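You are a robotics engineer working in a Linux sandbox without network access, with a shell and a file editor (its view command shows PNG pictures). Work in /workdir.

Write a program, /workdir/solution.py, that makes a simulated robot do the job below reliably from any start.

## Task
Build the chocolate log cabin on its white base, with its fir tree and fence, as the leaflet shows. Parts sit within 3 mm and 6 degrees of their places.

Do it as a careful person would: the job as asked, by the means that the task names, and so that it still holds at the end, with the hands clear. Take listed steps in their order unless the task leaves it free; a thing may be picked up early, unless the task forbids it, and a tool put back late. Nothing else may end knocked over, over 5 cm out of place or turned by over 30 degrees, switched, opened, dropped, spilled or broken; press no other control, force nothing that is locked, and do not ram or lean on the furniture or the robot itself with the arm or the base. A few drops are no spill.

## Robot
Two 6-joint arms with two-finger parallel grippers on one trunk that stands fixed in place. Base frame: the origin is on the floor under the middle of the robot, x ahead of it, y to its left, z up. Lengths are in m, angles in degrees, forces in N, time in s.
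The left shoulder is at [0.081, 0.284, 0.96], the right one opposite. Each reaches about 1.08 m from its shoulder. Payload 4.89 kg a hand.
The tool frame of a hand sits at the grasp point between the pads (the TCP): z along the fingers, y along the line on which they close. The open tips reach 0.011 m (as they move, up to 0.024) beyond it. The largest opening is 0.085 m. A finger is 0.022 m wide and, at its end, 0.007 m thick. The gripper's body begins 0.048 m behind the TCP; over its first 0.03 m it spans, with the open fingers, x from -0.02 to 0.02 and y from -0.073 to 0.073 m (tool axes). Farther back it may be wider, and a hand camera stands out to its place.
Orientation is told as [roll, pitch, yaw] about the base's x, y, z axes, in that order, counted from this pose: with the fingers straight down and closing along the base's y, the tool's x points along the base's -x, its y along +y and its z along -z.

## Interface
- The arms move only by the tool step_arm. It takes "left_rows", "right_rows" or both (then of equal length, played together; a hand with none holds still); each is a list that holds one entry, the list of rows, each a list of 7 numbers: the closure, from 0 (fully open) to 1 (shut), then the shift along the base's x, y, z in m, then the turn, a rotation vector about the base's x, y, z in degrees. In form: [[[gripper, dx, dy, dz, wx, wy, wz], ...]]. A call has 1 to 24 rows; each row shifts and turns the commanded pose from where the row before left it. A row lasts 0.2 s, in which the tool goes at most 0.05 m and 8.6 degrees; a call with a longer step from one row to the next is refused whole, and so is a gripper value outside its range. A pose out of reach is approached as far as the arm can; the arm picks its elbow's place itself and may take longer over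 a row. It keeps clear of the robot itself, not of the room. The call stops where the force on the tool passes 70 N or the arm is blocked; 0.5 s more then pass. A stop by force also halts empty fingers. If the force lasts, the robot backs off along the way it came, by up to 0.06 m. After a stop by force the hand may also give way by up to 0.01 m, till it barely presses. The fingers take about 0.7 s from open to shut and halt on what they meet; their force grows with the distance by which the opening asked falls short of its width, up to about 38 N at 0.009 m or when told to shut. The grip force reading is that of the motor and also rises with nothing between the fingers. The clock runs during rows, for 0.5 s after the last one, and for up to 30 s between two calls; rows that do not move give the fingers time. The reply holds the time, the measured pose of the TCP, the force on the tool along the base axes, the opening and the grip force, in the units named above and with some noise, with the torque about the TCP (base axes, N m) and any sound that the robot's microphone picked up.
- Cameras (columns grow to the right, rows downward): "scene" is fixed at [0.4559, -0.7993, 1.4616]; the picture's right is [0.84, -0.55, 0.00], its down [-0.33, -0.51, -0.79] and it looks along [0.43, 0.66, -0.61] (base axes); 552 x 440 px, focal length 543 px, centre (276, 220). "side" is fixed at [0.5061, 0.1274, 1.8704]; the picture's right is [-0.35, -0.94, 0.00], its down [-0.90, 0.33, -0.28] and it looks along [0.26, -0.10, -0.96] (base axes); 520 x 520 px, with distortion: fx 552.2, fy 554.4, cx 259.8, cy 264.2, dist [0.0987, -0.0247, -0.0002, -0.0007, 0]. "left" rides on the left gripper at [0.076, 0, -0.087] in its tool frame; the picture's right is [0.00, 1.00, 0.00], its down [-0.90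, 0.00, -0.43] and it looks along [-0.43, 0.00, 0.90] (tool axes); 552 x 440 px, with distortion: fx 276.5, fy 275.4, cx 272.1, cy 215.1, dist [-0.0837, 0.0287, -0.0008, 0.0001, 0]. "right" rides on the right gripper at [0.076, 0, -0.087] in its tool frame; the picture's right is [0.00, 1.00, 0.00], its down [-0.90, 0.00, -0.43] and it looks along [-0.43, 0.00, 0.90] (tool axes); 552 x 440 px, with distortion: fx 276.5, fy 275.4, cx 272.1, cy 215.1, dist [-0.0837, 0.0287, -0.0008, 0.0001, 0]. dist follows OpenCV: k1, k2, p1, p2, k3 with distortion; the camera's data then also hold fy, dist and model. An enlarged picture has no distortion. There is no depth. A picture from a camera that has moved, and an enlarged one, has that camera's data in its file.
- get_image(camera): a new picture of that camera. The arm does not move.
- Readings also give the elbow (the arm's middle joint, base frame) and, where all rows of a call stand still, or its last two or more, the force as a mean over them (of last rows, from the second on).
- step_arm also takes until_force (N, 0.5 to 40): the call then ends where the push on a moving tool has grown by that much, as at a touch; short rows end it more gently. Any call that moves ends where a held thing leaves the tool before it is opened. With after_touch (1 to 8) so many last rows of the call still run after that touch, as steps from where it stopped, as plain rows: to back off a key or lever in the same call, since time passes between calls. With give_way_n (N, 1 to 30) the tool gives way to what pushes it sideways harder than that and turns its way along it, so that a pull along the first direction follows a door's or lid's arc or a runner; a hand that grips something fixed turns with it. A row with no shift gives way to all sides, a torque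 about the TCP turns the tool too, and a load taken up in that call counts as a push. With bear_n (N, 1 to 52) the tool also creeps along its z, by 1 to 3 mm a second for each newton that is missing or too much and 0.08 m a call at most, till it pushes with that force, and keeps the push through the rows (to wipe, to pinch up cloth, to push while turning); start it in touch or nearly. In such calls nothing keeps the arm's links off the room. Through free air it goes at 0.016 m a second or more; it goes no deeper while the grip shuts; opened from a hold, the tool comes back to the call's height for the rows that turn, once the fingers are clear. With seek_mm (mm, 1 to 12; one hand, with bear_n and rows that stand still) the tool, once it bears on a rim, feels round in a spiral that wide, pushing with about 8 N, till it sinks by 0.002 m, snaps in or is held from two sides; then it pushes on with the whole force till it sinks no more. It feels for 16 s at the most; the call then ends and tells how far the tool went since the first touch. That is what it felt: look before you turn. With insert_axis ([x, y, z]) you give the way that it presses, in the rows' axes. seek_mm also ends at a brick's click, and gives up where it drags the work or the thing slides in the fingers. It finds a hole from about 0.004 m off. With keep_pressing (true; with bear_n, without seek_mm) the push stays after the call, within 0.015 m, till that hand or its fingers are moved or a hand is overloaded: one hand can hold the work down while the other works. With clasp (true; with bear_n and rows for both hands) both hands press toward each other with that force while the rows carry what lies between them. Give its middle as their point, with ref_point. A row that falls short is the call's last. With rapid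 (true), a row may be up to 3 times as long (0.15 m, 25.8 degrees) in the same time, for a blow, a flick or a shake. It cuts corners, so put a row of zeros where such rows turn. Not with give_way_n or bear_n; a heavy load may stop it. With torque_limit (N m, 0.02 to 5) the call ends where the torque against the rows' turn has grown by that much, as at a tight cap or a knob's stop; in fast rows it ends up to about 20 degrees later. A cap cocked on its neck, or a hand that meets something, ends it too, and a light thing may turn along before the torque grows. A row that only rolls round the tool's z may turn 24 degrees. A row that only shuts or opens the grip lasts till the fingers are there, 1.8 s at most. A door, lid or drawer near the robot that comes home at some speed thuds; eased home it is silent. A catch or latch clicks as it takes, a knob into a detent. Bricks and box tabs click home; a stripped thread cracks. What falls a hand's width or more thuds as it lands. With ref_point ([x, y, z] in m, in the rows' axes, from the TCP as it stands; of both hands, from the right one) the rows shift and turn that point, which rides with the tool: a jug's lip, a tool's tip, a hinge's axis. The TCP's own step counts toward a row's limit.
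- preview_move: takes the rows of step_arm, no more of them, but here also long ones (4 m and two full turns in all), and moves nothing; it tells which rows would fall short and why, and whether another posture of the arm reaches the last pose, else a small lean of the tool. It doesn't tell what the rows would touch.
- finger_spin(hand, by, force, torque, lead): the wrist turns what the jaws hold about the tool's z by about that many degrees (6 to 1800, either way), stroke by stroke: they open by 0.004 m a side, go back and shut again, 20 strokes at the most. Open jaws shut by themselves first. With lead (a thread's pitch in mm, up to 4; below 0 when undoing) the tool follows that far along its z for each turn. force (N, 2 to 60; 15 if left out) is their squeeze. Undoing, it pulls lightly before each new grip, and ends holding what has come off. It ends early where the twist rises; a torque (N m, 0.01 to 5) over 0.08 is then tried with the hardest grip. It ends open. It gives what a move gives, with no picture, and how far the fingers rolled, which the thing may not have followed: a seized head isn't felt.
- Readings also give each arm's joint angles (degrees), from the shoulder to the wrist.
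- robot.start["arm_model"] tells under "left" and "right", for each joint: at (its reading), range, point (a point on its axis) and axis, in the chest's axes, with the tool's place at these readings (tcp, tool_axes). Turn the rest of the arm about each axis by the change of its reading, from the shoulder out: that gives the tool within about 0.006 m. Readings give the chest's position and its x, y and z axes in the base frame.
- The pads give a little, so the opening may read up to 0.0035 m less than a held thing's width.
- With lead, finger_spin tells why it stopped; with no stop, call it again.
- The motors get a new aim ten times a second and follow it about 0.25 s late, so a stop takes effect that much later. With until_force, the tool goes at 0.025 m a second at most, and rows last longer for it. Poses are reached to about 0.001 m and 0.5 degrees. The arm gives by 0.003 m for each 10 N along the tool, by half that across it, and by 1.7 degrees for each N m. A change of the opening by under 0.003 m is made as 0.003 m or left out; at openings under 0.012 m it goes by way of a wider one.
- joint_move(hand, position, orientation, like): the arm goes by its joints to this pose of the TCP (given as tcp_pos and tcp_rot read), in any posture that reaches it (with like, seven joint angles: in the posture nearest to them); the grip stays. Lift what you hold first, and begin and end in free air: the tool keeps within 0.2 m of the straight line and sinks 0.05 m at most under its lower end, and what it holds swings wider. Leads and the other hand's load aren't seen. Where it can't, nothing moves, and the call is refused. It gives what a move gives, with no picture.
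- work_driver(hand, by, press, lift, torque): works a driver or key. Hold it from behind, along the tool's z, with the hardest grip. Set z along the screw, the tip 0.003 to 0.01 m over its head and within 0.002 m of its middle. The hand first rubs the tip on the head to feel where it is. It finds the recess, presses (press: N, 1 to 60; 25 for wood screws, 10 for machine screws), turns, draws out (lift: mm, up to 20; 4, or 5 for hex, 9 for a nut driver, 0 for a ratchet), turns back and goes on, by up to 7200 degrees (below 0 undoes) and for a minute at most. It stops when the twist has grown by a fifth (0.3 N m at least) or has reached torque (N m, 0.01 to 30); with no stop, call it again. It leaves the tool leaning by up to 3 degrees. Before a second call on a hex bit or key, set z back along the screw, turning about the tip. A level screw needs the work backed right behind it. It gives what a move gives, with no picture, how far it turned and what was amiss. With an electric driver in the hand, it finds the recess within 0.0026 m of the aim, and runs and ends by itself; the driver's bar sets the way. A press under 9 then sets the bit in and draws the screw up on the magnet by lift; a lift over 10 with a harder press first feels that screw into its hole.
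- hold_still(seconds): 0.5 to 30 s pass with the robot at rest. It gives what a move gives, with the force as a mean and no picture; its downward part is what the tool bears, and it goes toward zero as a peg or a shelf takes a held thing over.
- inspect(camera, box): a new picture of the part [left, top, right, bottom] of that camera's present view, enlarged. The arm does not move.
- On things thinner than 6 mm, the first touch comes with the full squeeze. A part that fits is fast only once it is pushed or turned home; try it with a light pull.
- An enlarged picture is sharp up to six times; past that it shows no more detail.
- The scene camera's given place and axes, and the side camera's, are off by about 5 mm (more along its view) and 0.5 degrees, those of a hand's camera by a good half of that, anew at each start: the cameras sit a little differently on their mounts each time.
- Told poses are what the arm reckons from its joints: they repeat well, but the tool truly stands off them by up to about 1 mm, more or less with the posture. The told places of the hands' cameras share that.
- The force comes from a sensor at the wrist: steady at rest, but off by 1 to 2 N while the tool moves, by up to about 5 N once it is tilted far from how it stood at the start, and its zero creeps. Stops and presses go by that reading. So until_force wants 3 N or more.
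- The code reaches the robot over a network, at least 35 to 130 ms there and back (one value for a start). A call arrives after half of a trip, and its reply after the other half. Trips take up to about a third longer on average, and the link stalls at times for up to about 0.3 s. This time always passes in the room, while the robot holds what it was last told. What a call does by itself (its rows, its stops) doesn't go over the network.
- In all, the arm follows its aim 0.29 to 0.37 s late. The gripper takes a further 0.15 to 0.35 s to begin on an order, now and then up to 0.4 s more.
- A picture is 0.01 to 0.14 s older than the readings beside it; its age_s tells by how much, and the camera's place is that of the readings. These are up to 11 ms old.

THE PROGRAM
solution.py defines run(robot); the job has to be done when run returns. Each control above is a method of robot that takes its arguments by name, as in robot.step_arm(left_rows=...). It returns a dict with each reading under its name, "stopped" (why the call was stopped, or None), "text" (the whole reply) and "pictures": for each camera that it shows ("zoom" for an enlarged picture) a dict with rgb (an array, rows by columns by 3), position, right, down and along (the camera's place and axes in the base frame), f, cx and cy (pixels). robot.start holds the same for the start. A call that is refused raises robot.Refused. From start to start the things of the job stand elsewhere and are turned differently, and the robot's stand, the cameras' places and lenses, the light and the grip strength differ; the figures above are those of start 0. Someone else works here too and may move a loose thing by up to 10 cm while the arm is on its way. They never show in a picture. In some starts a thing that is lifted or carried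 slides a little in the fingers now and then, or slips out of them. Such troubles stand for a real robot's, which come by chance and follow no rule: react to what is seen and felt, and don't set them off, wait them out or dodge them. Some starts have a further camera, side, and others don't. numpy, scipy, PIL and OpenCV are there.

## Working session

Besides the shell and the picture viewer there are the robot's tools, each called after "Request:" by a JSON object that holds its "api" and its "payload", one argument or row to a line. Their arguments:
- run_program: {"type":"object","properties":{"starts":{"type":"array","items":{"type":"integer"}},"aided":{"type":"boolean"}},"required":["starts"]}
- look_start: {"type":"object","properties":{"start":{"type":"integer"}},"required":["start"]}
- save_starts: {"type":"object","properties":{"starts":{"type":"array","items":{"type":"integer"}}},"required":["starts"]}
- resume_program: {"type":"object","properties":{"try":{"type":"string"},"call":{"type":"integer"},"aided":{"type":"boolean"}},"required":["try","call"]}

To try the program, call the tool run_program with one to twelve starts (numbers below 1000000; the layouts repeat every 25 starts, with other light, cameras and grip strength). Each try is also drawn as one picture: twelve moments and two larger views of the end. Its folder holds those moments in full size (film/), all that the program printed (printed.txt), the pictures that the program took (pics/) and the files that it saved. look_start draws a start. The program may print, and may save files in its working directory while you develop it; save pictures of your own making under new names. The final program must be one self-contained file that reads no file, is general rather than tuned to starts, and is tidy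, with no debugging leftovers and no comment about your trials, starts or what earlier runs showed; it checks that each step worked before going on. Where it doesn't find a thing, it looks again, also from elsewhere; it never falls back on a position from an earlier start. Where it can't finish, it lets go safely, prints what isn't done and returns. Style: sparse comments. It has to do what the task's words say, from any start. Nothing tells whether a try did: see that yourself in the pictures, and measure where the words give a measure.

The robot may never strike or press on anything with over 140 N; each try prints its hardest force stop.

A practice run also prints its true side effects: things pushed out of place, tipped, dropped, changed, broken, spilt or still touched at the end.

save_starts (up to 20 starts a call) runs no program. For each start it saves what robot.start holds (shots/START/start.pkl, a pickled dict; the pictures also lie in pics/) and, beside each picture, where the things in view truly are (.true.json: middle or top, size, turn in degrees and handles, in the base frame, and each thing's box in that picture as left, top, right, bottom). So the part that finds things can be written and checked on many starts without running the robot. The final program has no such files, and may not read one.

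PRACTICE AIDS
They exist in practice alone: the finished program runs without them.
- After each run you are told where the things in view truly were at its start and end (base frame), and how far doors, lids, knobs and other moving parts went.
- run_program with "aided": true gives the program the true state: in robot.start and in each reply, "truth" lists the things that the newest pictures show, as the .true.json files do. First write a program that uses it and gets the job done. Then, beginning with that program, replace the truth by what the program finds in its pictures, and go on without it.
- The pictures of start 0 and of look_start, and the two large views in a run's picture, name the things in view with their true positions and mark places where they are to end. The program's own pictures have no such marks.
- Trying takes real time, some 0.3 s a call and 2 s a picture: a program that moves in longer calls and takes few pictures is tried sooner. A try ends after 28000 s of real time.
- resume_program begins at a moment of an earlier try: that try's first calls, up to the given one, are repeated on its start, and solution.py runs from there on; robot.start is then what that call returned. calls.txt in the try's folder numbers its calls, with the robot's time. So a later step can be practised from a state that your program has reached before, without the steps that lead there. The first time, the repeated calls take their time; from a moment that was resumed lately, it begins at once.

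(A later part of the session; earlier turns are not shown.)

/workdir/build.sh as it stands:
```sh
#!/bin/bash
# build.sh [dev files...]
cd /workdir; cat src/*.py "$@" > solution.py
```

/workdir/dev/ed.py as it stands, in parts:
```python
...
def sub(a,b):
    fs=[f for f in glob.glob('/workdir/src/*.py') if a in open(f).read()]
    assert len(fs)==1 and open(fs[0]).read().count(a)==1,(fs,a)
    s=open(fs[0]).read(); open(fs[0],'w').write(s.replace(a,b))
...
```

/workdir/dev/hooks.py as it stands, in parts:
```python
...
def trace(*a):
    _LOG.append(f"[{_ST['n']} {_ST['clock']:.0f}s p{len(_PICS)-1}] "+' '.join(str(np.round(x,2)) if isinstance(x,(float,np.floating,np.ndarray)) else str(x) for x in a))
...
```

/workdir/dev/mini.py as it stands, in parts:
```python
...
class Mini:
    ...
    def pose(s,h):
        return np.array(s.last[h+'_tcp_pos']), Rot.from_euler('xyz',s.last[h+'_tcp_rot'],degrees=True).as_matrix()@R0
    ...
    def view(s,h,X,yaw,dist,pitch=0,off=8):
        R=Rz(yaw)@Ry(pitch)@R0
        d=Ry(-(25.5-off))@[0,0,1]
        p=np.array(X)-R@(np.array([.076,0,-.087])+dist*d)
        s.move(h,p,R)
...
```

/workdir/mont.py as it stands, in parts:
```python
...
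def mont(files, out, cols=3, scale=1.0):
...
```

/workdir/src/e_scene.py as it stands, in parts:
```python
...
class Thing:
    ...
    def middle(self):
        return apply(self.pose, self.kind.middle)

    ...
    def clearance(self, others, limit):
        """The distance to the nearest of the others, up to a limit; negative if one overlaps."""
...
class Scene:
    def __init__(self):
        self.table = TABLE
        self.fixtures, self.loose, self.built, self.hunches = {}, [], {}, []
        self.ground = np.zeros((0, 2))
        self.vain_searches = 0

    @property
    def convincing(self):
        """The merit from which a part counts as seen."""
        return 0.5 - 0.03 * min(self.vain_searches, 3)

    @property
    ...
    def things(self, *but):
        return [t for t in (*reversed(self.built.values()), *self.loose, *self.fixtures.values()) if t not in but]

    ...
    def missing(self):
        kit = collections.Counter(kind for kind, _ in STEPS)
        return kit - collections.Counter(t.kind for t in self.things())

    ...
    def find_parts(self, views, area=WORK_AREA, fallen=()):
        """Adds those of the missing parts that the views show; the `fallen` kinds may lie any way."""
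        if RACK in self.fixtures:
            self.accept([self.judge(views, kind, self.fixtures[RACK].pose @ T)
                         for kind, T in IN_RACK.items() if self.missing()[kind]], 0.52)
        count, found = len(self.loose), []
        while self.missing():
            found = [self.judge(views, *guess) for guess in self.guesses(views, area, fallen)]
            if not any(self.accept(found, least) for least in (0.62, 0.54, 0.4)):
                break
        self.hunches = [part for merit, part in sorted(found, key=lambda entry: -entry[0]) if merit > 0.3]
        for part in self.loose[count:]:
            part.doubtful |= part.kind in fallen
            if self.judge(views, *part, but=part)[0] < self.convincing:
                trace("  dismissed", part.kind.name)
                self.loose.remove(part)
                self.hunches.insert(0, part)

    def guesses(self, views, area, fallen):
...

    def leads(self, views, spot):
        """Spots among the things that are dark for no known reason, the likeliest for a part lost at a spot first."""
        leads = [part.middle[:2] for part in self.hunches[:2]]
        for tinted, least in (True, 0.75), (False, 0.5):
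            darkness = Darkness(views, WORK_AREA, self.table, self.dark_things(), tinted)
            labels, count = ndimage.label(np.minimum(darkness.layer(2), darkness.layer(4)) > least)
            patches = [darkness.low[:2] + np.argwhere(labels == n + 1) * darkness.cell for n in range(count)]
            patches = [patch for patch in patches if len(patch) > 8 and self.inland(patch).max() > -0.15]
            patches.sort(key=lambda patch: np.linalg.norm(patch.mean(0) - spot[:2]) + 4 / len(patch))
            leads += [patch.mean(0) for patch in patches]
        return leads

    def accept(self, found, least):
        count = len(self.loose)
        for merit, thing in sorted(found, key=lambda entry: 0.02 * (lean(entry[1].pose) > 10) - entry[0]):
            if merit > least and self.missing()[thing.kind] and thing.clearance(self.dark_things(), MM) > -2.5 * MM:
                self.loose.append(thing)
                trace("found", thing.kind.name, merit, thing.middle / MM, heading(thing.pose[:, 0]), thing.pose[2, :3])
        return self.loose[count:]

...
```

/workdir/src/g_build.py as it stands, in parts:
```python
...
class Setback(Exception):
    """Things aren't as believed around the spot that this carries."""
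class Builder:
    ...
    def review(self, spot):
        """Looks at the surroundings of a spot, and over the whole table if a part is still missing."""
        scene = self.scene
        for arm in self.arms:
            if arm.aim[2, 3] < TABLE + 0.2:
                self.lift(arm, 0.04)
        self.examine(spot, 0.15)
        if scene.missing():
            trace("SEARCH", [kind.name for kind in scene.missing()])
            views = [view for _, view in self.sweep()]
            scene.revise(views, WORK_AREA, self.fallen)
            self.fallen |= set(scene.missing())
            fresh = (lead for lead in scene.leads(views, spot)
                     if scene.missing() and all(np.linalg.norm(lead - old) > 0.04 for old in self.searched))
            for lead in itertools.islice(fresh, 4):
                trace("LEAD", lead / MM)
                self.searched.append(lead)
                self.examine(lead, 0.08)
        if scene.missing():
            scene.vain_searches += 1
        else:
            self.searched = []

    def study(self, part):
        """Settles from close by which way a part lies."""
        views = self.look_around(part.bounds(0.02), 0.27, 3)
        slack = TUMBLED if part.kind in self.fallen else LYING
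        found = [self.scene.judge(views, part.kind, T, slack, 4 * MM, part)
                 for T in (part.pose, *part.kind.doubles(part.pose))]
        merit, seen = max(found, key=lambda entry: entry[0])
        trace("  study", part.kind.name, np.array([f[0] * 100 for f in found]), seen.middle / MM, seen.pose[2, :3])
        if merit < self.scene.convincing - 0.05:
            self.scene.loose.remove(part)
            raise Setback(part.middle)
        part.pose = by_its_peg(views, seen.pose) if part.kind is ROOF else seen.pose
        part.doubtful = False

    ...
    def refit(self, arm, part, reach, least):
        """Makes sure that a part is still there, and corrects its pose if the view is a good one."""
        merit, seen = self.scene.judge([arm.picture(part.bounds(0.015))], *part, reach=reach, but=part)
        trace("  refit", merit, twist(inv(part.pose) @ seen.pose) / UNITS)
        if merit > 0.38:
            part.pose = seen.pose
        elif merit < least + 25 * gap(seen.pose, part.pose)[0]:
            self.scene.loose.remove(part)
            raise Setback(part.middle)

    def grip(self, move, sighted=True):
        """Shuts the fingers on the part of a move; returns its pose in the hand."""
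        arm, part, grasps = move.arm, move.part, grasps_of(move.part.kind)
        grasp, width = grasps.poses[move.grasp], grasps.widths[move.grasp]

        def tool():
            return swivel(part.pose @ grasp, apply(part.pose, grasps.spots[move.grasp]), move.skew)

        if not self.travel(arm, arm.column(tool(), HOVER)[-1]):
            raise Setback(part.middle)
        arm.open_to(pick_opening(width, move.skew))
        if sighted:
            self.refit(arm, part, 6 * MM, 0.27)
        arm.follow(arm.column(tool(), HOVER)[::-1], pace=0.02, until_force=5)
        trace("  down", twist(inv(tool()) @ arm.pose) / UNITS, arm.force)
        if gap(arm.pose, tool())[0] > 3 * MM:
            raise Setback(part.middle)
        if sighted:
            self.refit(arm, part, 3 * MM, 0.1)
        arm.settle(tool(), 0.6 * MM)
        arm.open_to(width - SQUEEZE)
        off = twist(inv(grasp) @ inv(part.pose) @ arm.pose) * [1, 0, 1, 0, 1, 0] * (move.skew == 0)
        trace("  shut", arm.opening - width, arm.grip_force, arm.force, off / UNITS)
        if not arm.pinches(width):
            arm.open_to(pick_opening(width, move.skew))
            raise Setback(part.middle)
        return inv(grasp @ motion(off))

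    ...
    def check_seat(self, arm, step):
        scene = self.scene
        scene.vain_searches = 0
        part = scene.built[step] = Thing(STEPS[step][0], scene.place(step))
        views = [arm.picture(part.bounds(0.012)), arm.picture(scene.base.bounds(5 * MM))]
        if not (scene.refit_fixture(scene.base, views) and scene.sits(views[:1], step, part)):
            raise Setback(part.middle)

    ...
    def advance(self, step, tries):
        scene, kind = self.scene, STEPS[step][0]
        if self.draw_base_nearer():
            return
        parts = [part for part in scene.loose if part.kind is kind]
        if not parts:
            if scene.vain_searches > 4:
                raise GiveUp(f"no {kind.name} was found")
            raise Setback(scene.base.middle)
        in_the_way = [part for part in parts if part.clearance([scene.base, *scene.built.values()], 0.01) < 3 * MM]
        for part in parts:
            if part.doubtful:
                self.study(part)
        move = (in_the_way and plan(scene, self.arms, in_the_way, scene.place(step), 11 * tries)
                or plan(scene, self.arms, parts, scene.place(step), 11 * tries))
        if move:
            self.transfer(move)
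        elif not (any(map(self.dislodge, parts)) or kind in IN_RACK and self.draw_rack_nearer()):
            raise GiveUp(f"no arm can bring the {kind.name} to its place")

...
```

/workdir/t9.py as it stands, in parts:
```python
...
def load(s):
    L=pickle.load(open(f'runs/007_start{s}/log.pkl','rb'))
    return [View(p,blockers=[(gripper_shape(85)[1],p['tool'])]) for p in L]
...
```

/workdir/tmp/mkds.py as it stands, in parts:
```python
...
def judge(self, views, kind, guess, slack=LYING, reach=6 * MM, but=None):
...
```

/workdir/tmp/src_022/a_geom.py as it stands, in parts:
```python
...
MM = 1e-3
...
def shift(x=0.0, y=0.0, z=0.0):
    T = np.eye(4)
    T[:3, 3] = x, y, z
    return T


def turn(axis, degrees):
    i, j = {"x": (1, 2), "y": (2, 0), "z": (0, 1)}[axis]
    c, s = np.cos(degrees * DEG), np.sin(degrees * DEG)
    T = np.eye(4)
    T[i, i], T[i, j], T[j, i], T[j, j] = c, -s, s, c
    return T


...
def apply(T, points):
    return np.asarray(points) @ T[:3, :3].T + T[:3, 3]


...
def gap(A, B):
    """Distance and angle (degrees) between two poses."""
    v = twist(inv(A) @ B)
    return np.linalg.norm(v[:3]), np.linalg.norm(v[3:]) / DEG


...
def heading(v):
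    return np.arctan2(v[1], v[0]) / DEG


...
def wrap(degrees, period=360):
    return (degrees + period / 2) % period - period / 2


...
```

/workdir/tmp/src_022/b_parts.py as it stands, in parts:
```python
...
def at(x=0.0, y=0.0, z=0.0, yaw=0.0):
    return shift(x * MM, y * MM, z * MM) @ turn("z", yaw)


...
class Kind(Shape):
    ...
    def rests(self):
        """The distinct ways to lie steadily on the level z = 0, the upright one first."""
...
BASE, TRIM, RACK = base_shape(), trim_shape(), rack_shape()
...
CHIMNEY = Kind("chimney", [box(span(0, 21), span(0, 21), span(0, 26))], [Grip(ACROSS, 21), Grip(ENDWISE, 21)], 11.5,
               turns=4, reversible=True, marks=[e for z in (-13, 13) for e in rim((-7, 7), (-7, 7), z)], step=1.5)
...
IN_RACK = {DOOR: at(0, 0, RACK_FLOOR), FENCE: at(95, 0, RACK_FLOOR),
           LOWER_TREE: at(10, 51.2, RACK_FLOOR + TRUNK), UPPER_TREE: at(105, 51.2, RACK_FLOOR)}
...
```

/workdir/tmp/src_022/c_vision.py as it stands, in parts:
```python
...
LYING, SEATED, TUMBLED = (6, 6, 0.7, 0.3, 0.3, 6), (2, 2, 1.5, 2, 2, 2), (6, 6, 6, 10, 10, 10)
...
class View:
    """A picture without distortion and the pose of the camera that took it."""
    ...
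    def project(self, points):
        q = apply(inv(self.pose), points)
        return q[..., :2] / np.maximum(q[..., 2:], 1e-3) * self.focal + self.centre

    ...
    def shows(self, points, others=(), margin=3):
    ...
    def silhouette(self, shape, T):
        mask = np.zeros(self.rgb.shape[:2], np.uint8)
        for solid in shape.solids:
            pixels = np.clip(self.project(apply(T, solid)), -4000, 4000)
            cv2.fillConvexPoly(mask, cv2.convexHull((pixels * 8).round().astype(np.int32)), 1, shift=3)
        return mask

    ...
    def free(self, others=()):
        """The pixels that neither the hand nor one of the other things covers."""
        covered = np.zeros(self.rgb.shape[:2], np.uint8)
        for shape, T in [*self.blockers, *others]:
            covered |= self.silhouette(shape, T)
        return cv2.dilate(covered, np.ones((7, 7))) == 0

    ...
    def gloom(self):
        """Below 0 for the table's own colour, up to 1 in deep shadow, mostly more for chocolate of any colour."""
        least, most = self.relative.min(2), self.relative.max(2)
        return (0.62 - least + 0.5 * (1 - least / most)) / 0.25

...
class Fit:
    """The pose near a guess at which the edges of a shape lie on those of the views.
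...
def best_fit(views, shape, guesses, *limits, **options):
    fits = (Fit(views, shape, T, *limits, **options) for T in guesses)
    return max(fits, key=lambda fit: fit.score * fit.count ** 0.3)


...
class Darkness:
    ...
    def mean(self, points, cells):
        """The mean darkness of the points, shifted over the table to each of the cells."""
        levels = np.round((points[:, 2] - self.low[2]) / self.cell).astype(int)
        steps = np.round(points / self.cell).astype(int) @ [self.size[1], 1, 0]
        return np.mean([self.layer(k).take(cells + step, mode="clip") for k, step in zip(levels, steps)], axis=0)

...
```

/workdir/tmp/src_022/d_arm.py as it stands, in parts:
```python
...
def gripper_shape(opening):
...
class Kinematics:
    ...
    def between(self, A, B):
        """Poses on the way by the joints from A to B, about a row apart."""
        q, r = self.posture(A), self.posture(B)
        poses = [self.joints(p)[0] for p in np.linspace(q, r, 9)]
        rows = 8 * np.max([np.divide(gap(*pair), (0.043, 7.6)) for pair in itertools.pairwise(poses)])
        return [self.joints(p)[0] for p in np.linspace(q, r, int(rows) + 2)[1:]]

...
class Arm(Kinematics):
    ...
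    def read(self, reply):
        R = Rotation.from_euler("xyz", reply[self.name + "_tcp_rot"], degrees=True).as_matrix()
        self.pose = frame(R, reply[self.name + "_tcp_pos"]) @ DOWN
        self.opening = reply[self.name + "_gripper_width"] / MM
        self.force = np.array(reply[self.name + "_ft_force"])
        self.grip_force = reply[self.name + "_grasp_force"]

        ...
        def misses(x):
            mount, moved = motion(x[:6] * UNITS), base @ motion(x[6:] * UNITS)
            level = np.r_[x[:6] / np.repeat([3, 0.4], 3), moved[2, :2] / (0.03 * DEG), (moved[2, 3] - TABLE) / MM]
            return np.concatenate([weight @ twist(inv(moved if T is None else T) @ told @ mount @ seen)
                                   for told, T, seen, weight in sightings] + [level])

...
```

```bash
cd /workdir && cat > tmp/evds.py <<'E'
import sys,os; sys.path.insert(0,'/workdir')
from dev.util import *
from multiprocessing import Pool
KINDS['trim']=TRIM
NAMES={'long chocolate log':'long log','short chocolate log':'short log','chocolate gable':'gable','chocolate roof':'roof','chocolate chimney':'chimney'}
exec(open(sys.argv[1]).read())
def one(f):
    D=pickle.load(open(f,'rb')); V=[]
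    for p in D['pics']: V.append(View(dict(p,rgb=cv2.imdecode(p['rgb'],1)),p['mount'],[(gripper_shape(round(p['opening']))[1],p['tool'])]))
    true=[]
    for t in D['truth']:
        if t['name'] in NAMES:
            k=KINDS[NAMES[t['name']]]; true.append(Thing(k,shift(*t['centre'][:2],D['table'])@turn('z',t['yaw'])@k.rests[0]))
    fx=dict(D['fixtures'])
    if 'rack' in fx: true+=[Thing(k,fx['rack']@T) for k,T in IN_RACK.items()]
    out=[]; seen=[]
    for n,r in enumerate(D['rec']):
        k=KINDS[r['kind']]; th=Thing(k,r['pose'])
        sharp=np.average([d[2] for d in r['det']],0,[d[3]+1 for d in r['det']])
        if sharp<0.15: continue
        lab,which='pure',None
        for j,t in enumerate(true):
            if t.kind is k and np.linalg.norm((t.middle-th.middle)[:2])<5*MM and abs(wrap(heading(t.pose[:,0])-heading(th.pose[:,0]),90 if k is CHIMNEY else 180))<7: lab,which='true',j; break
            if th.clearance([t],MM)<-2.5*MM: lab,which='over',j
        dark=[Thing(KINDS[a],T) for a,T in r['dark'] if np.linalg.norm(T[:3,3]-th.middle)<.45]
        feats=[features(V[i],k,T,dark) for i,T,*_ in r['det']]
        out.append(dict(run=f[3:-4],n=n,kind=r['kind'],lab=lab,which=which,final=r['final'],merit=r['merit'],sharp=[d[2] for d in r['det']],ends=[d[4] for d in r['det']],w=[d[3]+1 for d in r['det']],feats=np.array(feats),mid=th.middle))
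    return out
if __name__=='__main__':
    with Pool(2) as p: R=sum(p.map(one,sorted(glob.glob('ds/0*.pkl')),1),[])
    pickle.dump(R,open('tmp/feats.pkl','wb')); print(len(R))
E
cat > tmp/f1.py <<'E'
def envelope(g,scale,slope):
    step=max(1,round(1.5*MM*scale)); k=cv2.getStructuringElement(cv2.MORPH_ELLIPSE,(2*step+1,)*2); e=g
    for _ in range(round(12*MM*scale/step)): e=np.minimum(e,cv2.erode(e,k)+slope*step/scale/MM)
    return e
def features(view,shape,T,others):
    inside, scale = view.silhouette(shape, T), view.scale(T[:3, 3])
    x,y,w,h=cv2.boundingRect(inside); m=int(.03*scale); sl=np.s_[max(y-m,0):y+h+m,max(x-m,0):x+w+m]
    g=view.gloom[sl]; free=view.free()[sl]; around=view.free(others)[sl]; inside=inside[sl]
    inner = np.r_[g[(inside > 0) & free], 0]
    away = cv2.distanceTransform(1 - inside, cv2.DIST_L2, 3) / scale / MM
    def outer(alike):
        alike=(alike*around).astype(np.float32)
        worst = cv2.blur(alike * (abs(away - 8) < 2), (round(16 * MM * scale),) * 2).max()
        return np.r_[alike[(abs(away - 4) < 2) & around], 0].mean(), worst
    base=np.clip(2.5 * g / max(np.median(inner), 1.5) - 0.7, 0, 1)
    out=[np.clip(inner,0,1).mean(),np.clip(inner*.8+.5,0,1).mean(),*outer(base)]
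    for slope in .1,.2,.3:
        out+=outer(base*np.clip((g-envelope(g,scale,slope))/.6,0,1))
    return out
E
time OMP_NUM_THREADS=1 python tmp/evds.py tmp/f1.py
cat > tmp/rep.py <<'E'
import pickle,numpy as np,collections
np.set_printoptions(precision=2,suppress=True,linewidth=200)
R=pickle.load(open('tmp/feats.pkl','rb'))
def report(name,fn,show=0):
    for r in R: r['m']=np.average(fn(np.array(r['sharp']),r['feats'].T,np.array(r['ends'])),0,r['w'])
    best=collections.defaultdict(lambda:-1); fin={}; over=collections.defaultdict(lambda:(-1,None))
    for r in R:
        k=r['run'],r['which']
        if r['lab']=='true':
            if r['final']: fin[k]=r
            else: best[k]=max(best[k],r['m'])
        if r['lab']=='over' and r['m']>over[k][0]: over[k]=r['m'],r
    pure={}
    for r in sorted(R,key=lambda r:r['m']):
        if r['lab']=='pure': pure[r['run']]=r
    print(name); print('  true first',np.sort(list(best.values()))[:12],np.median(list(best.values())).round(2)); print('  true final',np.sort([r['m'] for r in fin.values()])[:12])
    print('  pure',-np.sort([-r['m'] for r in pure.values()])[:12]); print('  over',-np.sort([-m for m,_ in over.values()])[:12]); print('  lead',np.sort([best[k]-over[k][0] for k in list(best) if k in over])[:12])
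    if show:
        for r in sorted(fin.values(),key=lambda r:r['m'])[:show]+sorted(pure.values(),key=lambda r:-r['m'])[:show]+[r for _,r in sorted(over.values(),key=lambda e:-e[0])[:show]]:
            print('   ',r['lab'],r['run'],r['n'],r['kind'],round(r['m'],2),np.average(r['sharp'],0,r['w']).round(2),np.average(r['ends'],0,r['w']).round(2),np.average(r['feats'],0,r['w']))
if __name__=='__main__':
    report('now',lambda s,f,e:(s+f[0]-f[2]-f[3])/2,6)
    for j in (4,6,8):
        report(f'env{j}',lambda s,f,e:(s+f[0]-f[j]-f[j+1])/2)
        report(f'half env{j}',lambda s,f,e:(s+f[0]-(f[j]+f[j+1]+f[2]+f[3])/2)/2)
E
python tmp/rep.py
```

```text
4755
now
  true first [0.5  0.51 0.51 0.52 0.52 0.52 0.53 0.53 0.53 0.54 0.55 0.55] 0.67
  true final [0.5  0.51 0.51 0.51 0.52 0.53 0.53 0.54 0.54 0.55 0.55 0.55]
  pure [0.39 0.38 0.38 0.37 0.36 0.35 0.34 0.34 0.34 0.34 0.33 0.31]
  over [0.71 0.7  0.69 0.69 0.69 0.69 0.69 0.68 0.68 0.68 0.67 0.67]
  lead [0.01 0.01 0.03 0.04 0.04 0.04 0.04 0.04 0.04 0.04 0.04 0.04]
    true 021_start34 196 long log 0.5 0.43 0.44 [0.85 0.94 0.25 0.03 0.25 0.03 0.02 0.   0.   0.  ]
    true 022_start40 221 long log 0.51 0.36 0.36 [0.94 0.98 0.23 0.07 0.18 0.06 0.01 0.01 0.   0.  ]
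    true 020_start26 165 long log 0.51 0.29 0.27 [0.91 0.97 0.17 0.01 0.17 0.01 0.02 0.   0.   0.  ]
    true 022_start40 220 long log 0.51 0.43 0.36 [0.81 0.93 0.21 0.01 0.21 0.01 0.02 0.   0.   0.  ]
    true 011_start5 164 long log 0.52 0.34 0.36 [0.87 0.95 0.16 0.01 0.16 0.01 0.   0.   0.   0.  ]
    true 019_start24 233 short log 0.53 0.39 0.31 [0.95 0.98 0.21 0.07 0.17 0.05 0.   0.   0.   0.  ]
    pure 021_start31 78 chimney 0.39 0.4 0.44 [0.95 0.98 0.34 0.24 0.28 0.21 0.15 0.08 0.08 0.05]
    pure 018_start6 71 chimney 0.38 0.34 0.2 [0.56 0.9  0.09 0.05 0.03 0.03 0.02 0.02 0.01 0.01]
    pure 015_start3 82 chimney 0.38 0.41 0.45 [0.96 0.98 0.37 0.25 0.24 0.17 0.15 0.13 0.08 0.09]
    pure 019_start28 84 chimney 0.37 0.44 0.49 [0.9  0.94 0.35 0.25 0.12 0.16 0.09 0.1  0.05 0.05]
    pure 020_start48 96 chimney 0.36 0.33 0.07 [0.49 0.61 0.08 0.02 0.08 0.02 0.08 0.02 0.05 0.01]
    pure 017_start15 121 chimney 0.35 0.25 0.32 [0.71 0.77 0.09 0.17 0.04 0.09 0.   0.01 0.   0.  ]
    over 015_start11 45 gable 0.71 0.44 0.43 [0.98 1.   0.   0.   0.   0.   0.   0.   0.   0.  ]
    over 019_start30 51 gable 0.7 0.44 0.41 [0.96 0.99 0.   0.   0.   0.   0.   0.   0.   0.  ]
    over 020_start27 53 gable 0.69 0.43 0.37 [0.96 0.99 0.   0.   0.   0.   0.   0.   0.   0.  ]
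    over 013_start9 64 gable 0.69 0.42 0.33 [0.97 0.99 0.01 0.   0.01 0.   0.   0.   0.   0.  ]
    over 018_start2 53 gable 0.69 0.44 0.34 [0.95 0.99 0.   0.   0.   0.   0.   0.   0.   0.  ]
    over 021_start44 63 gable 0.69 0.45 0.38 [0.93 0.99 0.   0.   0.   0.   0.   0.   0.   0.  ]
env4
  true first [0.5  0.51 0.52 0.52 0.53 0.53 0.54 0.55 0.55 0.55 0.55 0.55] 0.67
  true final [0.5  0.51 0.51 0.52 0.53 0.53 0.54 0.55 0.55 0.55 0.55 0.55]
  pure [0.56 0.54 0.53 0.53 0.51 0.5  0.5  0.5  0.5  0.5  0.49 0.49]
  over [0.71 0.71 0.7  0.69 0.69 0.69 0.69 0.69 0.68 0.68 0.68 0.68]
  lead [0.01 0.01 0.03 0.04 0.04 0.04 0.04 0.04 0.04 0.04 0.04 0.04]
half env4
  true first [0.5  0.51 0.52 0.52 0.52 0.53 0.54 0.54 0.54 0.55 0.55 0.55] 0.67
  true final [0.5  0.51 0.51 0.52 0.52 0.53 0.54 0.54 0.54 0.55 0.55 0.55]
  pure [0.45 0.43 0.42 0.41 0.41 0.4  0.4  0.4  0.4  0.39 0.39 0.39]
  over [0.71 0.7  0.69 0.69 0.69 0.69 0.69 0.69 0.68 0.68 0.68 0.67]
  lead [0.01 0.01 0.03 0.04 0.04 0.04 0.04 0.04 0.04 0.04 0.04 0.04]
env6
  true first [0.53 0.56 0.56 0.56 0.56 0.56 0.57 0.58 0.58 0.58 0.58 0.59] 0.68
  true final [0.54 0.56 0.56 0.56 0.57 0.58 0.58 0.59 0.59 0.6  0.6  0.61]
  pure [0.62 0.59 0.58 0.58 0.58 0.56 0.56 0.55 0.55 0.54 0.54 0.54]
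  over [0.74 0.73 0.73 0.71 0.71 0.71 0.7  0.7  0.7  0.7  0.7  0.7 ]
  lead [0.01 0.01 0.02 0.02 0.03 0.03 0.03 0.03 0.04 0.04 0.04 0.04]
half env6
  true first [0.53 0.55 0.55 0.56 0.56 0.56 0.56 0.56 0.56 0.56 0.56 0.57] 0.68
  true final [0.53 0.55 0.55 0.56 0.56 0.56 0.56 0.56 0.56 0.57 0.57 0.57]
  pure [0.47 0.47 0.46 0.44 0.44 0.43 0.43 0.42 0.42 0.42 0.41 0.41]
  over [0.71 0.7  0.7  0.69 0.69 0.69 0.69 0.69 0.69 0.68 0.68 0.68]
  lead [0.01 0.01 0.03 0.04 0.04 0.04 0.04 0.04 0.04 0.04 0.04 0.05]
env8
  true first [0.54 0.56 0.56 0.56 0.56 0.57 0.58 0.58 0.58 0.58 0.59 0.59] 0.68
  true final [0.55 0.56 0.56 0.57 0.58 0.58 0.58 0.6  0.6  0.6  0.61 0.61]
  pure [0.63 0.62 0.62 0.61 0.6  0.6  0.6  0.59 0.59 0.58 0.58 0.57]
  over [0.75 0.75 0.74 0.73 0.72 0.72 0.72 0.72 0.71 0.71 0.71 0.71]
  lead [0.   0.01 0.01 0.01 0.01 0.01 0.02 0.02 0.02 0.02 0.02 0.02]
half env8
  true first [0.54 0.55 0.55 0.56 0.56 0.56 0.56 0.56 0.56 0.57 0.57 0.57] 0.68
  true final [0.54 0.55 0.55 0.56 0.56 0.56 0.56 0.57 0.57 0.57 0.57 0.58]
  pure [0.5  0.49 0.49 0.46 0.45 0.45 0.44 0.44 0.44 0.43 0.43 0.43]
  over [0.71 0.71 0.7  0.69 0.69 0.69 0.69 0.69 0.69 0.68 0.68 0.68]
  lead [0.01 0.01 0.03 0.04 0.04 0.04 0.04 0.04 0.04 0.04 0.04 0.05]
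real	0m25.588s
user	0m47.539s
sys	0m0.998s
```

```bash
cd /workdir && cat > tmp/miss.py <<'E'
import sys,os; sys.path.insert(0,'/workdir')
from dev.util import *
NAMES={'long chocolate log':'long log','short chocolate log':'short log','chocolate gable':'gable','chocolate roof':'roof','chocolate chimney':'chimney'}
R=pickle.load(open('tmp/feats.pkl','rb')); ims=[]
for f in sorted(glob.glob('ds/0*.pkl')):
    D=pickle.load(open(f,'rb')); run=f[3:-4]
    T=[t for t in D['truth'] if t['name'] in NAMES]
    if len(T)!=14: print(run,len(T))
    for j,t in enumerate(T):
        if not any(r['run']==run and r['lab']=='true' and r['which']==j for r in R):
            k=KINDS[NAMES[t['name']]]; th=Thing(k,shift(*t['centre'][:2],D['table'])@turn('z',t['yaw'])@k.rests[0])
            V=[View(dict(p,rgb=cv2.imdecode(p['rgb'],1)),p['mount'],[(gripper_shape(round(p['opening']))[1],p['tool'])]) for p in D['pics']]
            S=Scene(); S.table=D['table']
            for n,P in D['fixtures']: S.fixtures[KINDS[n]]=Thing(KINDS[n],P)
            S.loose=[Thing(KINDS[NAMES[u['name']]],shift(*u['centre'][:2],D['table'])@turn('z',u['yaw'])@KINDS[NAMES[u['name']]].rests[0]) for u in T if u is not t]
            m,seen=S.judge(V,*th)
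            sh=np.array([v.shows(apply(th.pose,k.dark_points),S.things()).mean() for v in V])
            near=[(r['kind'],round(r['merit'],2),round(heading(r['pose'][:,0])),round(np.linalg.norm(r['pose'][:2,3]-th.pose[:2,3])/MM)) for r in D['rec'] if np.linalg.norm(r['pose'][:2,3]-th.pose[:2,3])<.04 and r['kind']==k.name]
            print(run,t['name'],t['centre'],t['yaw'],'merit at truth',round(m,2),sh,near)
            for i in np.argsort(-sh)[:2]:
                v=V[i]; c=v.project(th.middle); h=v.scale(th.middle)*.1
                M=np.array([[130/h,0,130-c[0]*130/h],[0,130/h,130-c[1]*130/h]])
                ims+=[cv2.warpAffine(bgr(v),M,(260,260),flags=cv2.INTER_CUBIC),cv2.warpAffine(cv2.applyColorMap(np.clip(v.gloom*100+50,0,255).astype(np.uint8),cv2.COLORMAP_JET),M,(260,260))]
mont(ims,'tmp/a.png',4,1)
E
OMP_NUM_THREADS=1 python tmp/miss.py
```

```text
012_start18 chocolate gable [0.966, 0.296, 0.763] 51.0 merit at truth 0.61 [0.   1.   1.   0.27 0.   0.   0.   0.15 0.07 0.  ] [('gable', np.float64(0.3), 42, 7), ('gable', np.float64(0.09), 77, 4), ('gable', np.float64(0.3), 42, 7), ('gable', np.float64(0.09), 77, 4), ('gable', np.float64(0.3), 42, 7), ('gable', np.float64(0.09), 77, 4)]
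019_start24 chocolate gable [1.043, 0.4, 0.763] -164.0 merit at truth 0.56 [0. 1. 1. 0. 0. 0. 0. 0. 0. 0.] [('gable', np.float64(0.4), 20, 12), ('gable', np.float64(0.4), 20, 12), ('gable', np.float64(0.4), 20, 12), ('gable', np.float64(0.43), 20, 8)]
020_start45 chocolate gable [1.012, 0.548, 0.763] 26.0 merit at truth 0.63 [0. 1. 1. 0. 0. 0. 0. 0. 0. 0.] [('gable', np.float64(0.16), 38, 24), ('gable', np.float64(0.14), 8, 21), ('gable', np.float64(0.16), 38, 24), ('gable', np.float64(0.14), 8, 21), ('gable', np.float64(0.16), 38, 24), ('gable', np.float64(0.14), 8, 21)]
021_start38 long chocolate log [1.029, 0.115, 0.749] -9.0 merit at truth 0.58 [0. 0. 1. 0. 0. 0. 0. 1. 0. 0.] [('long log', np.float64(0.37), 171, 28), ('long log', np.float64(0.37), 171, 28), ('long log', np.float64(0.37), 171, 28)]
022_start40 long chocolate log [0.877, 0.109, 0.749] -98.0 merit at truth 0.55 [0. 0. 1. 1. 0. 0. 0. 1. 1. 0.] [('long log', np.float64(0.29), 90, 7), ('long log', np.float64(0.29), 90, 7), ('long log', np.float64(0.29), 90, 7), ('long log', np.float64(0.29), 90, 7)]
```

View /workdir/tmp/a.png

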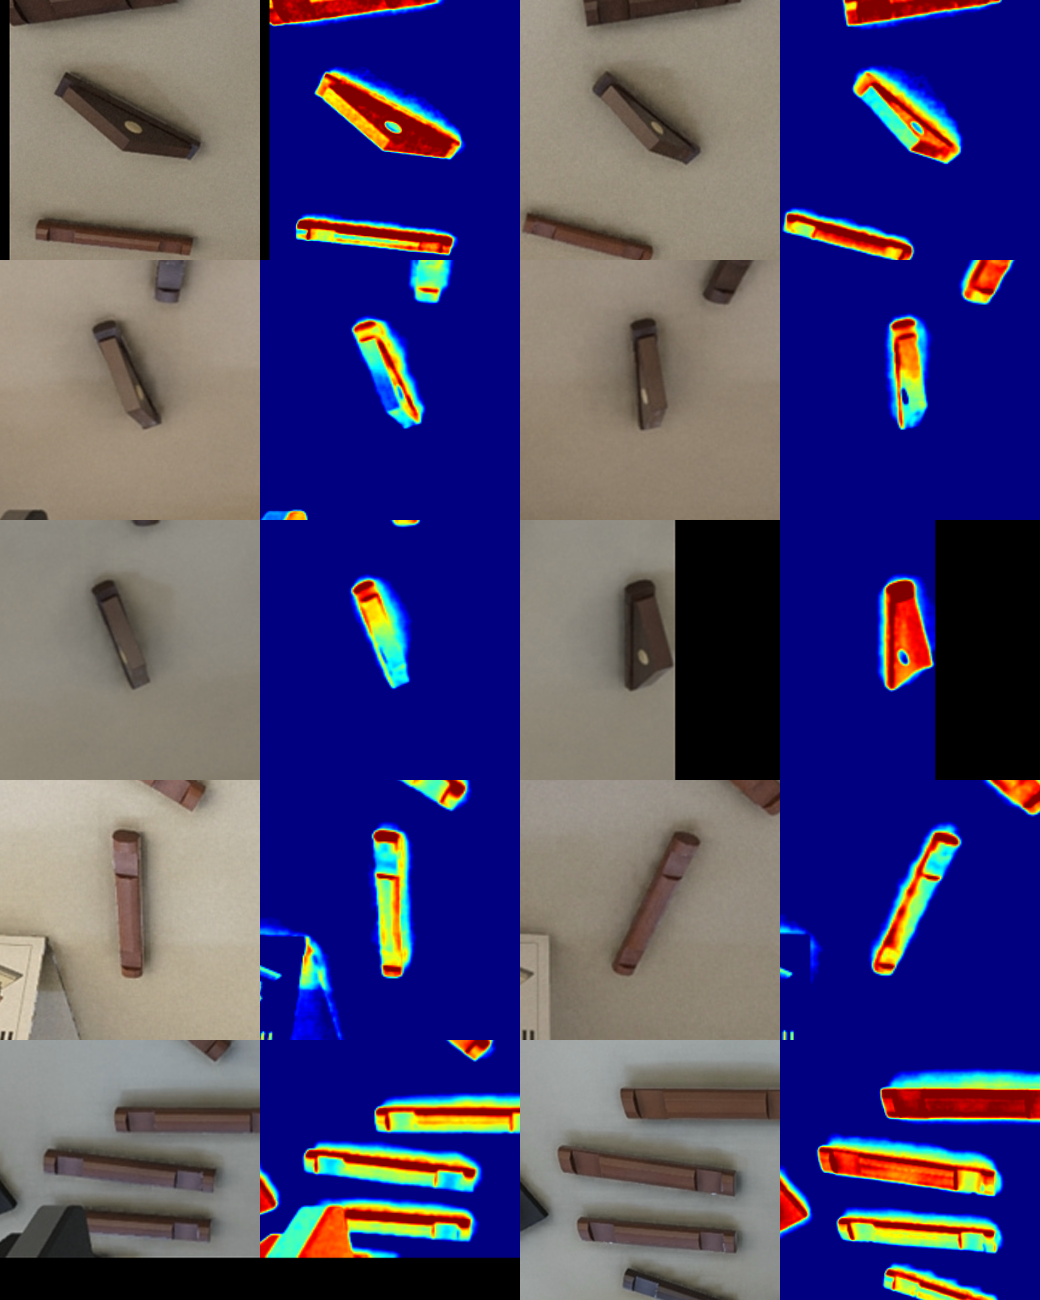

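```bash
cd /workdir && cat dev/ed.py && cat > tmp/e1.py <<'E'
import sys; sys.path.insert(0,'/workdir'); from dev.ed import *
sub('''        self.vain_searches = 0

    @property
    def convincing(self):
        """The merit from which a part counts as seen."""
        return 0.5 - 0.03 * min(self.vain_searches, 3)
''','''        self.letdowns = 0

    @property
    def convincing(self):
        """The merit from which a part counts as seen; it sinks as looks come to nothing, as they do in poor light."""
        return 0.5 - 0.03 * min(self.letdowns, 4)
''')
sub('''            if not any(self.accept(found, least) for least in (0.62, 0.54, 0.4)):
                break
''','''            if not any(self.accept(found, least) for least in (0.62, 0.54)):
                found += [self.judge(views, *guess) for guess in self.second_guesses(views, found)]
                if not any(self.accept(found, least) for least in (0.54, 0.4)):
                    break
''')
sub('''    def leads(self, views, spot):''','''    def second_guesses(self, views, found):
        """For each missing kind, the best poses on the table in the wider surroundings of its near misses."""
        found = [part for _, part in sorted(found, key=lambda entry: -entry[0]) if part.upright]
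        for kind in self.missing():
            for part in [part for part in found if part.kind is kind][:2]:
                showing = [view for view in views if view.shows(apply(part.pose, kind.dark_points)).mean() > 0.7]
                starts = [part.pose @ at(*step) for step in itertools.product(range(-30, 31, 10), (-6, 6), [0], (-6, 6))]
                yield kind, best_fit(showing[:3], kind, starts, LYING, 8 * MM).pose

    def leads(self, views, spot):''')
sub('''            scene.vain_searches += 1
        else:
            self.searched = []
''','''            scene.letdowns += 1
        else:
            self.searched = []

    def dismiss(self, part):
        self.scene.loose.remove(part)
        self.scene.letdowns += 1
        raise Setback(part.middle)
''')
sub('''        if merit < self.scene.convincing - 0.05:
            self.scene.loose.remove(part)
            raise Setback(part.middle)
''','''        if merit < self.scene.convincing - 0.07:
            self.dismiss(part)
''')
sub('''        elif merit < least + 25 * gap(seen.pose, part.pose)[0]:
            self.scene.loose.remove(part)
            raise Setback(part.middle)
''','''        elif merit < least + 25 * gap(seen.pose, part.pose)[0]:
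            self.dismiss(part)
''')
sub("self.refit(arm, part, 6 * MM, 0.27)","self.refit(arm, part, 6 * MM, self.scene.convincing - 0.23)")
sub("self.refit(arm, part, 3 * MM, 0.1)","self.refit(arm, part, 3 * MM, self.scene.convincing - 0.4)")
sub("scene.vain_searches = 0","scene.letdowns = 0")
sub("scene.vain_searches > 4","scene.letdowns > 6")
E
python tmp/e1.py; grep -n vain src/*.py
cat > tmp/resurvey.py <<'E'
import sys,os,time; sys.path.insert(0,'/workdir')
from dev.util import *
import dev.util as U
U.trace=lambda *a:None
NAMES={'long chocolate log':'long log','short chocolate log':'short log','chocolate gable':'gable','chocolate roof':'roof','chocolate chimney':'chimney'}
for run in sys.argv[1:]:
    D=pickle.load(open(f'ds/{run}.pkl','rb'))
    V=[View(dict(p,rgb=cv2.imdecode(p['rgb'],1)),p['mount'],[(gripper_shape(round(p['opening']))[1],p['tool'])]) for p in D['pics']]
    S=Scene(); S.table=D['table']
    for n,P in D['fixtures']: S.fixtures[KINDS[n]]=Thing(KINDS[n],P)
    t=time.time(); S.find_parts(V); err=[]
    for u in D['truth']:
        if u['name'] in NAMES: err.append(min([np.linalg.norm(p.middle[:2]-u['centre'][:2]) for p in S.loose if p.kind.name==NAMES[u['name']]]+[1])/MM)
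    print(run,len(S.loose),round(max(err),1),round(time.time()-t),flush=True)
E
echo 012_start18 019_start24 020_start45 021_start38 022_start40 | tr ' ' '\n' | OMP_NUM_THREADS=1 xargs -P2 -n1 python tmp/resurvey.py
```

```text
import glob
def sub(a,b):
    fs=[f for f in glob.glob('/workdir/src/*.py') if a in open(f).read()]
    assert len(fs)==1 and open(fs[0]).read().count(a)==1,(fs,a)
    s=open(fs[0]).read(); open(fs[0],'w').write(s.replace(a,b))
def between(a,z,b):
    "replace from a up to (not including) z"
    fs=[f for f in glob.glob('/workdir/src/*.py') if a in open(f).read()]
    assert len(fs)==1 and open(fs[0]).read().count(a)==1,(fs,a)
    s=open(fs[0]).read(); i=s.index(a); j=s.index(z,i+1) if z else len(s); open(fs[0],'w').write(s[:i]+b+s[j:])
012_start18 18 2.5 22
019_start24 18 2.0 29
020_start45 18 1.6 21
021_start38 17 128.2 21
022_start40 18 1.4 28
```

```bash
cd /workdir && cat > tmp/q.py <<'E'
import sys,os,time; sys.path.insert(0,'/workdir')
from dev.util import *
import dev.util as U
D=pickle.load(open(f'ds/021_start38.pkl','rb'))
V=[View(dict(p,rgb=cv2.imdecode(p['rgb'],1)),p['mount'],[(gripper_shape(round(p['opening']))[1],p['tool'])]) for p in D['pics']]
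S=Scene(); S.table=D['table']
for n,P in D['fixtures']: S.fixtures[KINDS[n]]=Thing(KINDS[n],P)
def bf(views,shape,guesses,*a,**k):
    fits=[Fit(views,shape,T,*a,**k) for T in guesses]
    print(shape.name,len(views),guesses[14][:3,3]/MM)
    for f in sorted(fits,key=lambda f:-f.score)[:6]: print('   ',round(f.score,2),f.count,f.pose[:3,3]/MM,round(S.judge(V,shape,f.pose)[0],2))
    return max(fits,key=lambda fit: fit.score * fit.count ** 0.3)
U.best_fit=bf
S.find_parts(V)
E
OMP_NUM_THREADS=1 python tmp/q.py | tail -32
```

```text
found door 0.7 [ 858.6  -356.85  773.85] -83.06 [ 0. -0.  1.]
found lower tree half 0.67 [ 911.35 -360.65  784.94] -83.29 [ 0. -0.  1.]
found fence 0.65 [ 869.79 -452.1   766.02] -83.11 [-0. -0.  1.]
found upper tree half 0.65 [ 922.56 -456.01  784.66] -83.55 [ 0. -0.  1.]
found chimney 0.75 [ 996.12 -345.57  753.66] 20.95 [0. 0. 1.]
found short log 0.73 [655.   299.89 749.11] 89.99 [ 0. -0.  1.]
found gable 0.71 [885.17 268.59 763.19] 111.92 [ 0.   -0.01  1.  ]
found short log 0.69 [692.51 214.52 749.45] 93.53 [ 0. -0.  1.]
found long log 0.69 [713.85  83.36 748.5 ] 102.99 [ 0. -0.  1.]
found long log 0.67 [812.54 110.12 749.61] 90.96 [-0.01 -0.01  1.  ]
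found long log 0.67 [770.25 137.42 749.66] 86.27 [-0.  0.  1.]
found roof 0.65 [ 732.71 -439.4   772.6 ] -7.19 [ 0. -0.  1.]
found short log 0.65 [771.34 356.55 747.84] 175.47 [0. 0. 1.]
found short log 0.64 [824.07 258.44 749.23] 87.72 [-0. -0.  1.]
found long log 0.61 [ 957.45 -155.56  748.75] 128.31 [ 0. -0.  1.]
found gable 0.59 [980.84 342.61 763.47] 18.67 [-0. -0.  1.]
found long log 0.56 [901.26 125.58 750.87] 55.16 [-0.01 -0.    1.  ]
long log 2 [1056.13  104.57  750.21]
    0.28 781 [1048.6   111.84  750.1 ] 0.35
    0.27 781 [1056.99  110.5   750.23] 0.37
    0.25 781 [1027.48  113.01  750.07] 0.58
    0.24 781 [1066.21  109.01  750.31] 0.37
    0.24 781 [1066.45  109.02  750.29] 0.37
    0.21 782 [1027.27  110.29  750.63] 0.3
long log 2 [1169.24 -681.1   749.78]
    0.16 666 [1176.   -684.51  749.74] 0.2
    0.16 696 [1183.28 -671.6   749.72] 0.16
    0.16 608 [1167.06 -701.8   749.63] 0.2
    0.16 586 [1162.93 -708.69  749.6 ] 0.13
    0.15 603 [1164.37 -711.79  749.73] 0.14
    0.15 627 [1170.7  -696.06  749.75] 0.21
```

```bash
cd /workdir && cat > tmp/e2.py <<'E'
import sys; sys.path.insert(0,'/workdir'); from dev.ed import *
between('    def second_guesses(','    def leads(','''    def second_guesses(self, found):
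        """For each missing kind, poses in the wider surroundings of its nearest misses."""
        found = [part for merit, part in sorted(found, key=lambda entry: -entry[0]) if merit > 0.1 and part.upright]
        for kind in self.missing():
            for part in [part for part in found if part.kind is kind][:2]:
                for x, y, yaw in itertools.product(range(-24, 25, 12), (-6, 6), (-6, 6)):
                    yield kind, part.pose @ at(x, y, 0, yaw), LYING, 8 * MM

''')
sub("self.second_guesses(views, found)","self.second_guesses(found)")
E
python tmp/e2.py
ls ds | sed 's/.pkl//' | OMP_NUM_THREADS=1 timeout 575 xargs -P2 -n5 python tmp/resurvey.py | tr '\n' ';'
```

```text
013_start23 18 4.1 19;011_start5 18 1.5 19;011_start7 18 1.2 15;013_start4 18 1.3 16;013_start9 18 2.4 18;012_start18 18 2.5 24;015_start11 18 1.4 16;012_start8 18 1.8 16;015_start3 18 2.8 15;013_start20 18 4.7 25;017_start12 18 1.4 20;017_start19 18 2.0 20;017_start13 18 1.1 16;017_start21 18 3.3 17;017_start14 18 1.5 20;018_start0 18 1.6 16;017_start15 18 1.7 20;018_start1 18 1.8 15;017_start16 18 1.6 15;018_start10 18 1.6 15;018_start17 18 2.8 16;019_start28 18 2.3 16;018_start2 18 1.6 14;019_start30 18 2.0 14;018_start22 18 1.2 17;019_start33 18 2.1 14;018_start6 18 2.1 19;020_start26 18 2.3 23;020_start27 18 1.7 15;019_start24 18 2.0 34;020_start29 18 1.9 15;020_start43 18 4.2 15;020_start32 18 1.8 14;020_start36 18 1.6 16;020_start45 18 1.6 21;020_start37 18 1.8 14;020_start48 18 1.7 23;020_start42 18 1.8 16;020_start49 18 1.9 15;021_start31 18 2.2 17;021_start34 18 1.7 31;021_start44 18 1.9 18;021_start35 18 1.7 15;022_start25 18 1.7 16;021_start38 18 1.8 24;021_start39 18 1.5 19;022_start40 18 1.4 35;021_start41 18 1.6 15;022_start46 18 1.5 17;022_start47 18 1.4 15;
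```

```bash
cd /workdir && cat > tmp/margins.py <<'E'
import glob,re,sys,numpy as np,collections
np.set_printoptions(precision=2,suppress=True,linewidth=220)
num=lambda s:[float(x) for x in re.findall(r'-?\d+\.?\d*',s)]
S=[];L=[];F=[];B=[];C=[]
for pat in sys.argv[1:]:
  for f in glob.glob(f'runs/{pat}*/trace.txt'):
    r=f.split('/')[1]
    for l in open(f):
        if not l.startswith('['): continue
        h,b=l.split(']',1)
        if b.startswith('   sits'): S.append((num(b)[:6],r,h))
        if b.startswith('   load'): L.append((num(b),r,h))
        if b.startswith('   fixture'): F.append((num(b),r,h))
        if b.startswith(' base scores'): B.append((sorted(num(b))[-4],r))
        if b.startswith(' fixture'): C.append((num(b)[0],r,h))
print('sits score',[(s[0],s[1],s[3],r[4:],h.split()[0]) for s,r,h in sorted(S,key=lambda e:e[0][1])[:14]])
print('sits sum',[(s[0],round(s[1]+s[3],2),r[4:],h.split()[0]) for s,r,h in sorted(S,key=lambda e:e[0][1]+e[0][3])[:14]])
print('sits miss',[(s[0],s[4],r[4:],h.split()[0]) for s,r,h in sorted(S,key=lambda e:-e[0][4])[:14]])
print('load',np.sort([s[1] for s,r,h in L if abs(s[0])<1.2])[:20])
print('fixture',np.sort([s[0] for s,r,h in F])[:30])
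print('base 4th',sorted(B)[:6]); print('find',[c[0] for c in sorted(C)[:20]])
E
python tmp/margins.py 017 018 019 020 021 022
```

```text
sits score [(14.0, 0.07, 0.74, 'start17', '[860'), (1.0, 0.07, 0.32, 'start38', '[111'), (1.0, 0.07, 0.32, 'start40', '[126'), (15.0, 0.08, 0.49, 'start17', '[827'), (0.0, 0.08, 0.27, 'start33', '[77'), (15.0, 0.09, 0.61, 'start17', '[717'), (11.0, 0.09, 0.65, 'start24', '[374'), (14.0, 0.1, 0.63, 'start17', '[742'), (14.0, 0.1, 0.64, 'start17', '[827'), (0.0, 0.1, 0.37, 'start10', '[82'), (16.0, 0.1, 0.52, 'start44', '[448'), (9.0, 0.11, 0.8, 'start21', '[326'), (11.0, 0.11, 0.65, 'start24', '[331'), (0.0, 0.11, 0.38, 'start34', '[128')]
sits sum [(0.0, 0.35, 'start33', '[77'), (1.0, 0.39, 'start38', '[111'), (1.0, 0.39, 'start40', '[126'), (0.0, 0.47, 'start10', '[82'), (0.0, 0.47, 'start34', '[105'), (14.0, 0.48, 'start17', '[509'), (0.0, 0.49, 'start34', '[128'), (15.0, 0.57, 'start17', '[827'), (16.0, 0.62, 'start44', '[448'), (15.0, 0.7, 'start17', '[717'), (14.0, 0.73, 'start17', '[742'), (15.0, 0.74, 'start17', '[742'), (14.0, 0.74, 'start17', '[827'), (11.0, 0.74, 'start24', '[374')]
sits miss [(10.0, 1.14, 'start49', '[295'), (14.0, 1.0, 'start17', '[860'), (13.0, 0.88, 'start29', '[375'), (14.0, 0.86, 'start17', '[803'), (14.0, 0.86, 'start17', '[803'), (13.0, 0.8, 'start30', '[393'), (7.0, 0.78, 'start36', '[234'), (11.0, 0.71, 'start21', '[457'), (11.0, 0.71, 'start40', '[449'), (10.0, 0.69, 'start2', '[369'), (13.0, 0.65, 'start17', '[803'), (10.0, 0.65, 'start42', '[419'), (14.0, 0.63, 'start17', '[578'), (10.0, 0.61, 'start49', '[307')]
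load [0.18 0.19 0.2  0.26 0.26 0.27 0.28 0.29 0.3  0.31 0.31 0.32 0.33 0.33 0.33 0.34 0.34 0.36 0.37 0.37]
fixture [0.11 0.12 0.12 0.42 0.44 0.44 0.45 0.45 0.46 0.46 0.46 0.46 0.46 0.46 0.47 0.47 0.47 0.47 0.48 0.48 0.48 0.48 0.48 0.48 0.49 0.49 0.49 0.49 0.49 0.49]
base 4th [(0.51, '017_start15'), (0.55, '019_start33'), (0.55, '020_start36'), (0.56, '017_start21'), (0.56, '018_start0'), (0.56, '018_start17')]
find [0.1, 0.1, 0.12, 0.22, 0.23, 0.25, 0.25, 0.28, 0.3, 0.3, 0.3, 0.32, 0.32, 0.32, 0.33, 0.34, 0.35, 0.35, 0.36, 0.36]
```

```bash
cd /workdir && cat >> tmp/margins.py <<'E'
P=[e for e in S if e[0][1]>0.17]
print('sits+ score',[(s[0],s[1],s[3],s[5]) for s,r,h in sorted(P,key=lambda e:e[0][1])[:16]])
print('sits+ sum',[(s[0],round(s[1]+s[3],2),s[5],r[4:],h.split()[0]) for s,r,h in sorted(P,key=lambda e:e[0][1]+e[0][3])[:16]])
E
python tmp/margins.py 017 018 019 020 021 022 | tail -2; ./build.sh dev/hooks.py; python -c "import ast;ast.parse(open('solution.py').read())"
```

```text
sits+ score [(11.0, 0.18, 0.6, 5.0), (4.0, 0.18, 0.78, 4.0), (9.0, 0.19, 0.76, 5.0), (2.0, 0.25, 0.98, 1.0), (2.0, 0.26, 0.99, 1.0), (7.0, 0.26, 0.94, 1.0), (9.0, 0.26, 0.98, 1.0), (6.0, 0.27, 0.95, 1.0), (7.0, 0.27, 0.97, 1.0), (6.0, 0.27, 0.98, 1.0), (7.0, 0.27, 0.98, 1.0), (6.0, 0.27, 0.99, 1.0), (3.0, 0.28, 0.96, 1.0), (10.0, 0.28, 0.97, 1.0), (4.0, 0.28, 0.96, 1.0), (11.0, 0.28, 0.94, 1.0)]
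sits+ sum [(11.0, 0.78, 5.0, 'start42', '[347'), (9.0, 0.93, 1.0, 'start36', '[279'), (9.0, 0.95, 5.0, 'start17', '[369'), (4.0, 0.96, 4.0, 'start32', '[172'), (11.0, 1.04, 1.0, 'start27', '[354'), (10.0, 1.07, 1.0, 'start17', '[474'), (11.0, 1.07, 1.0, 'start30', '[340'), (11.0, 1.1, 1.0, 'start16', '[340'), (7.0, 1.11, 1.0, 'start17', '[274'), (3.0, 1.11, 1.0, 'start32', '[147'), (11.0, 1.12, 1.0, 'start10', '[387'), (11.0, 1.13, 1.0, 'start2', '[391'), (13.0, 1.13, 5.0, 'start1', '[547'), (10.0, 1.14, 1.0, 'start36', '[315'), (7.0, 1.14, 1.0, 'start47', '[259'), (7.0, 1.15, 1.0, 'start1', '[247')]
```

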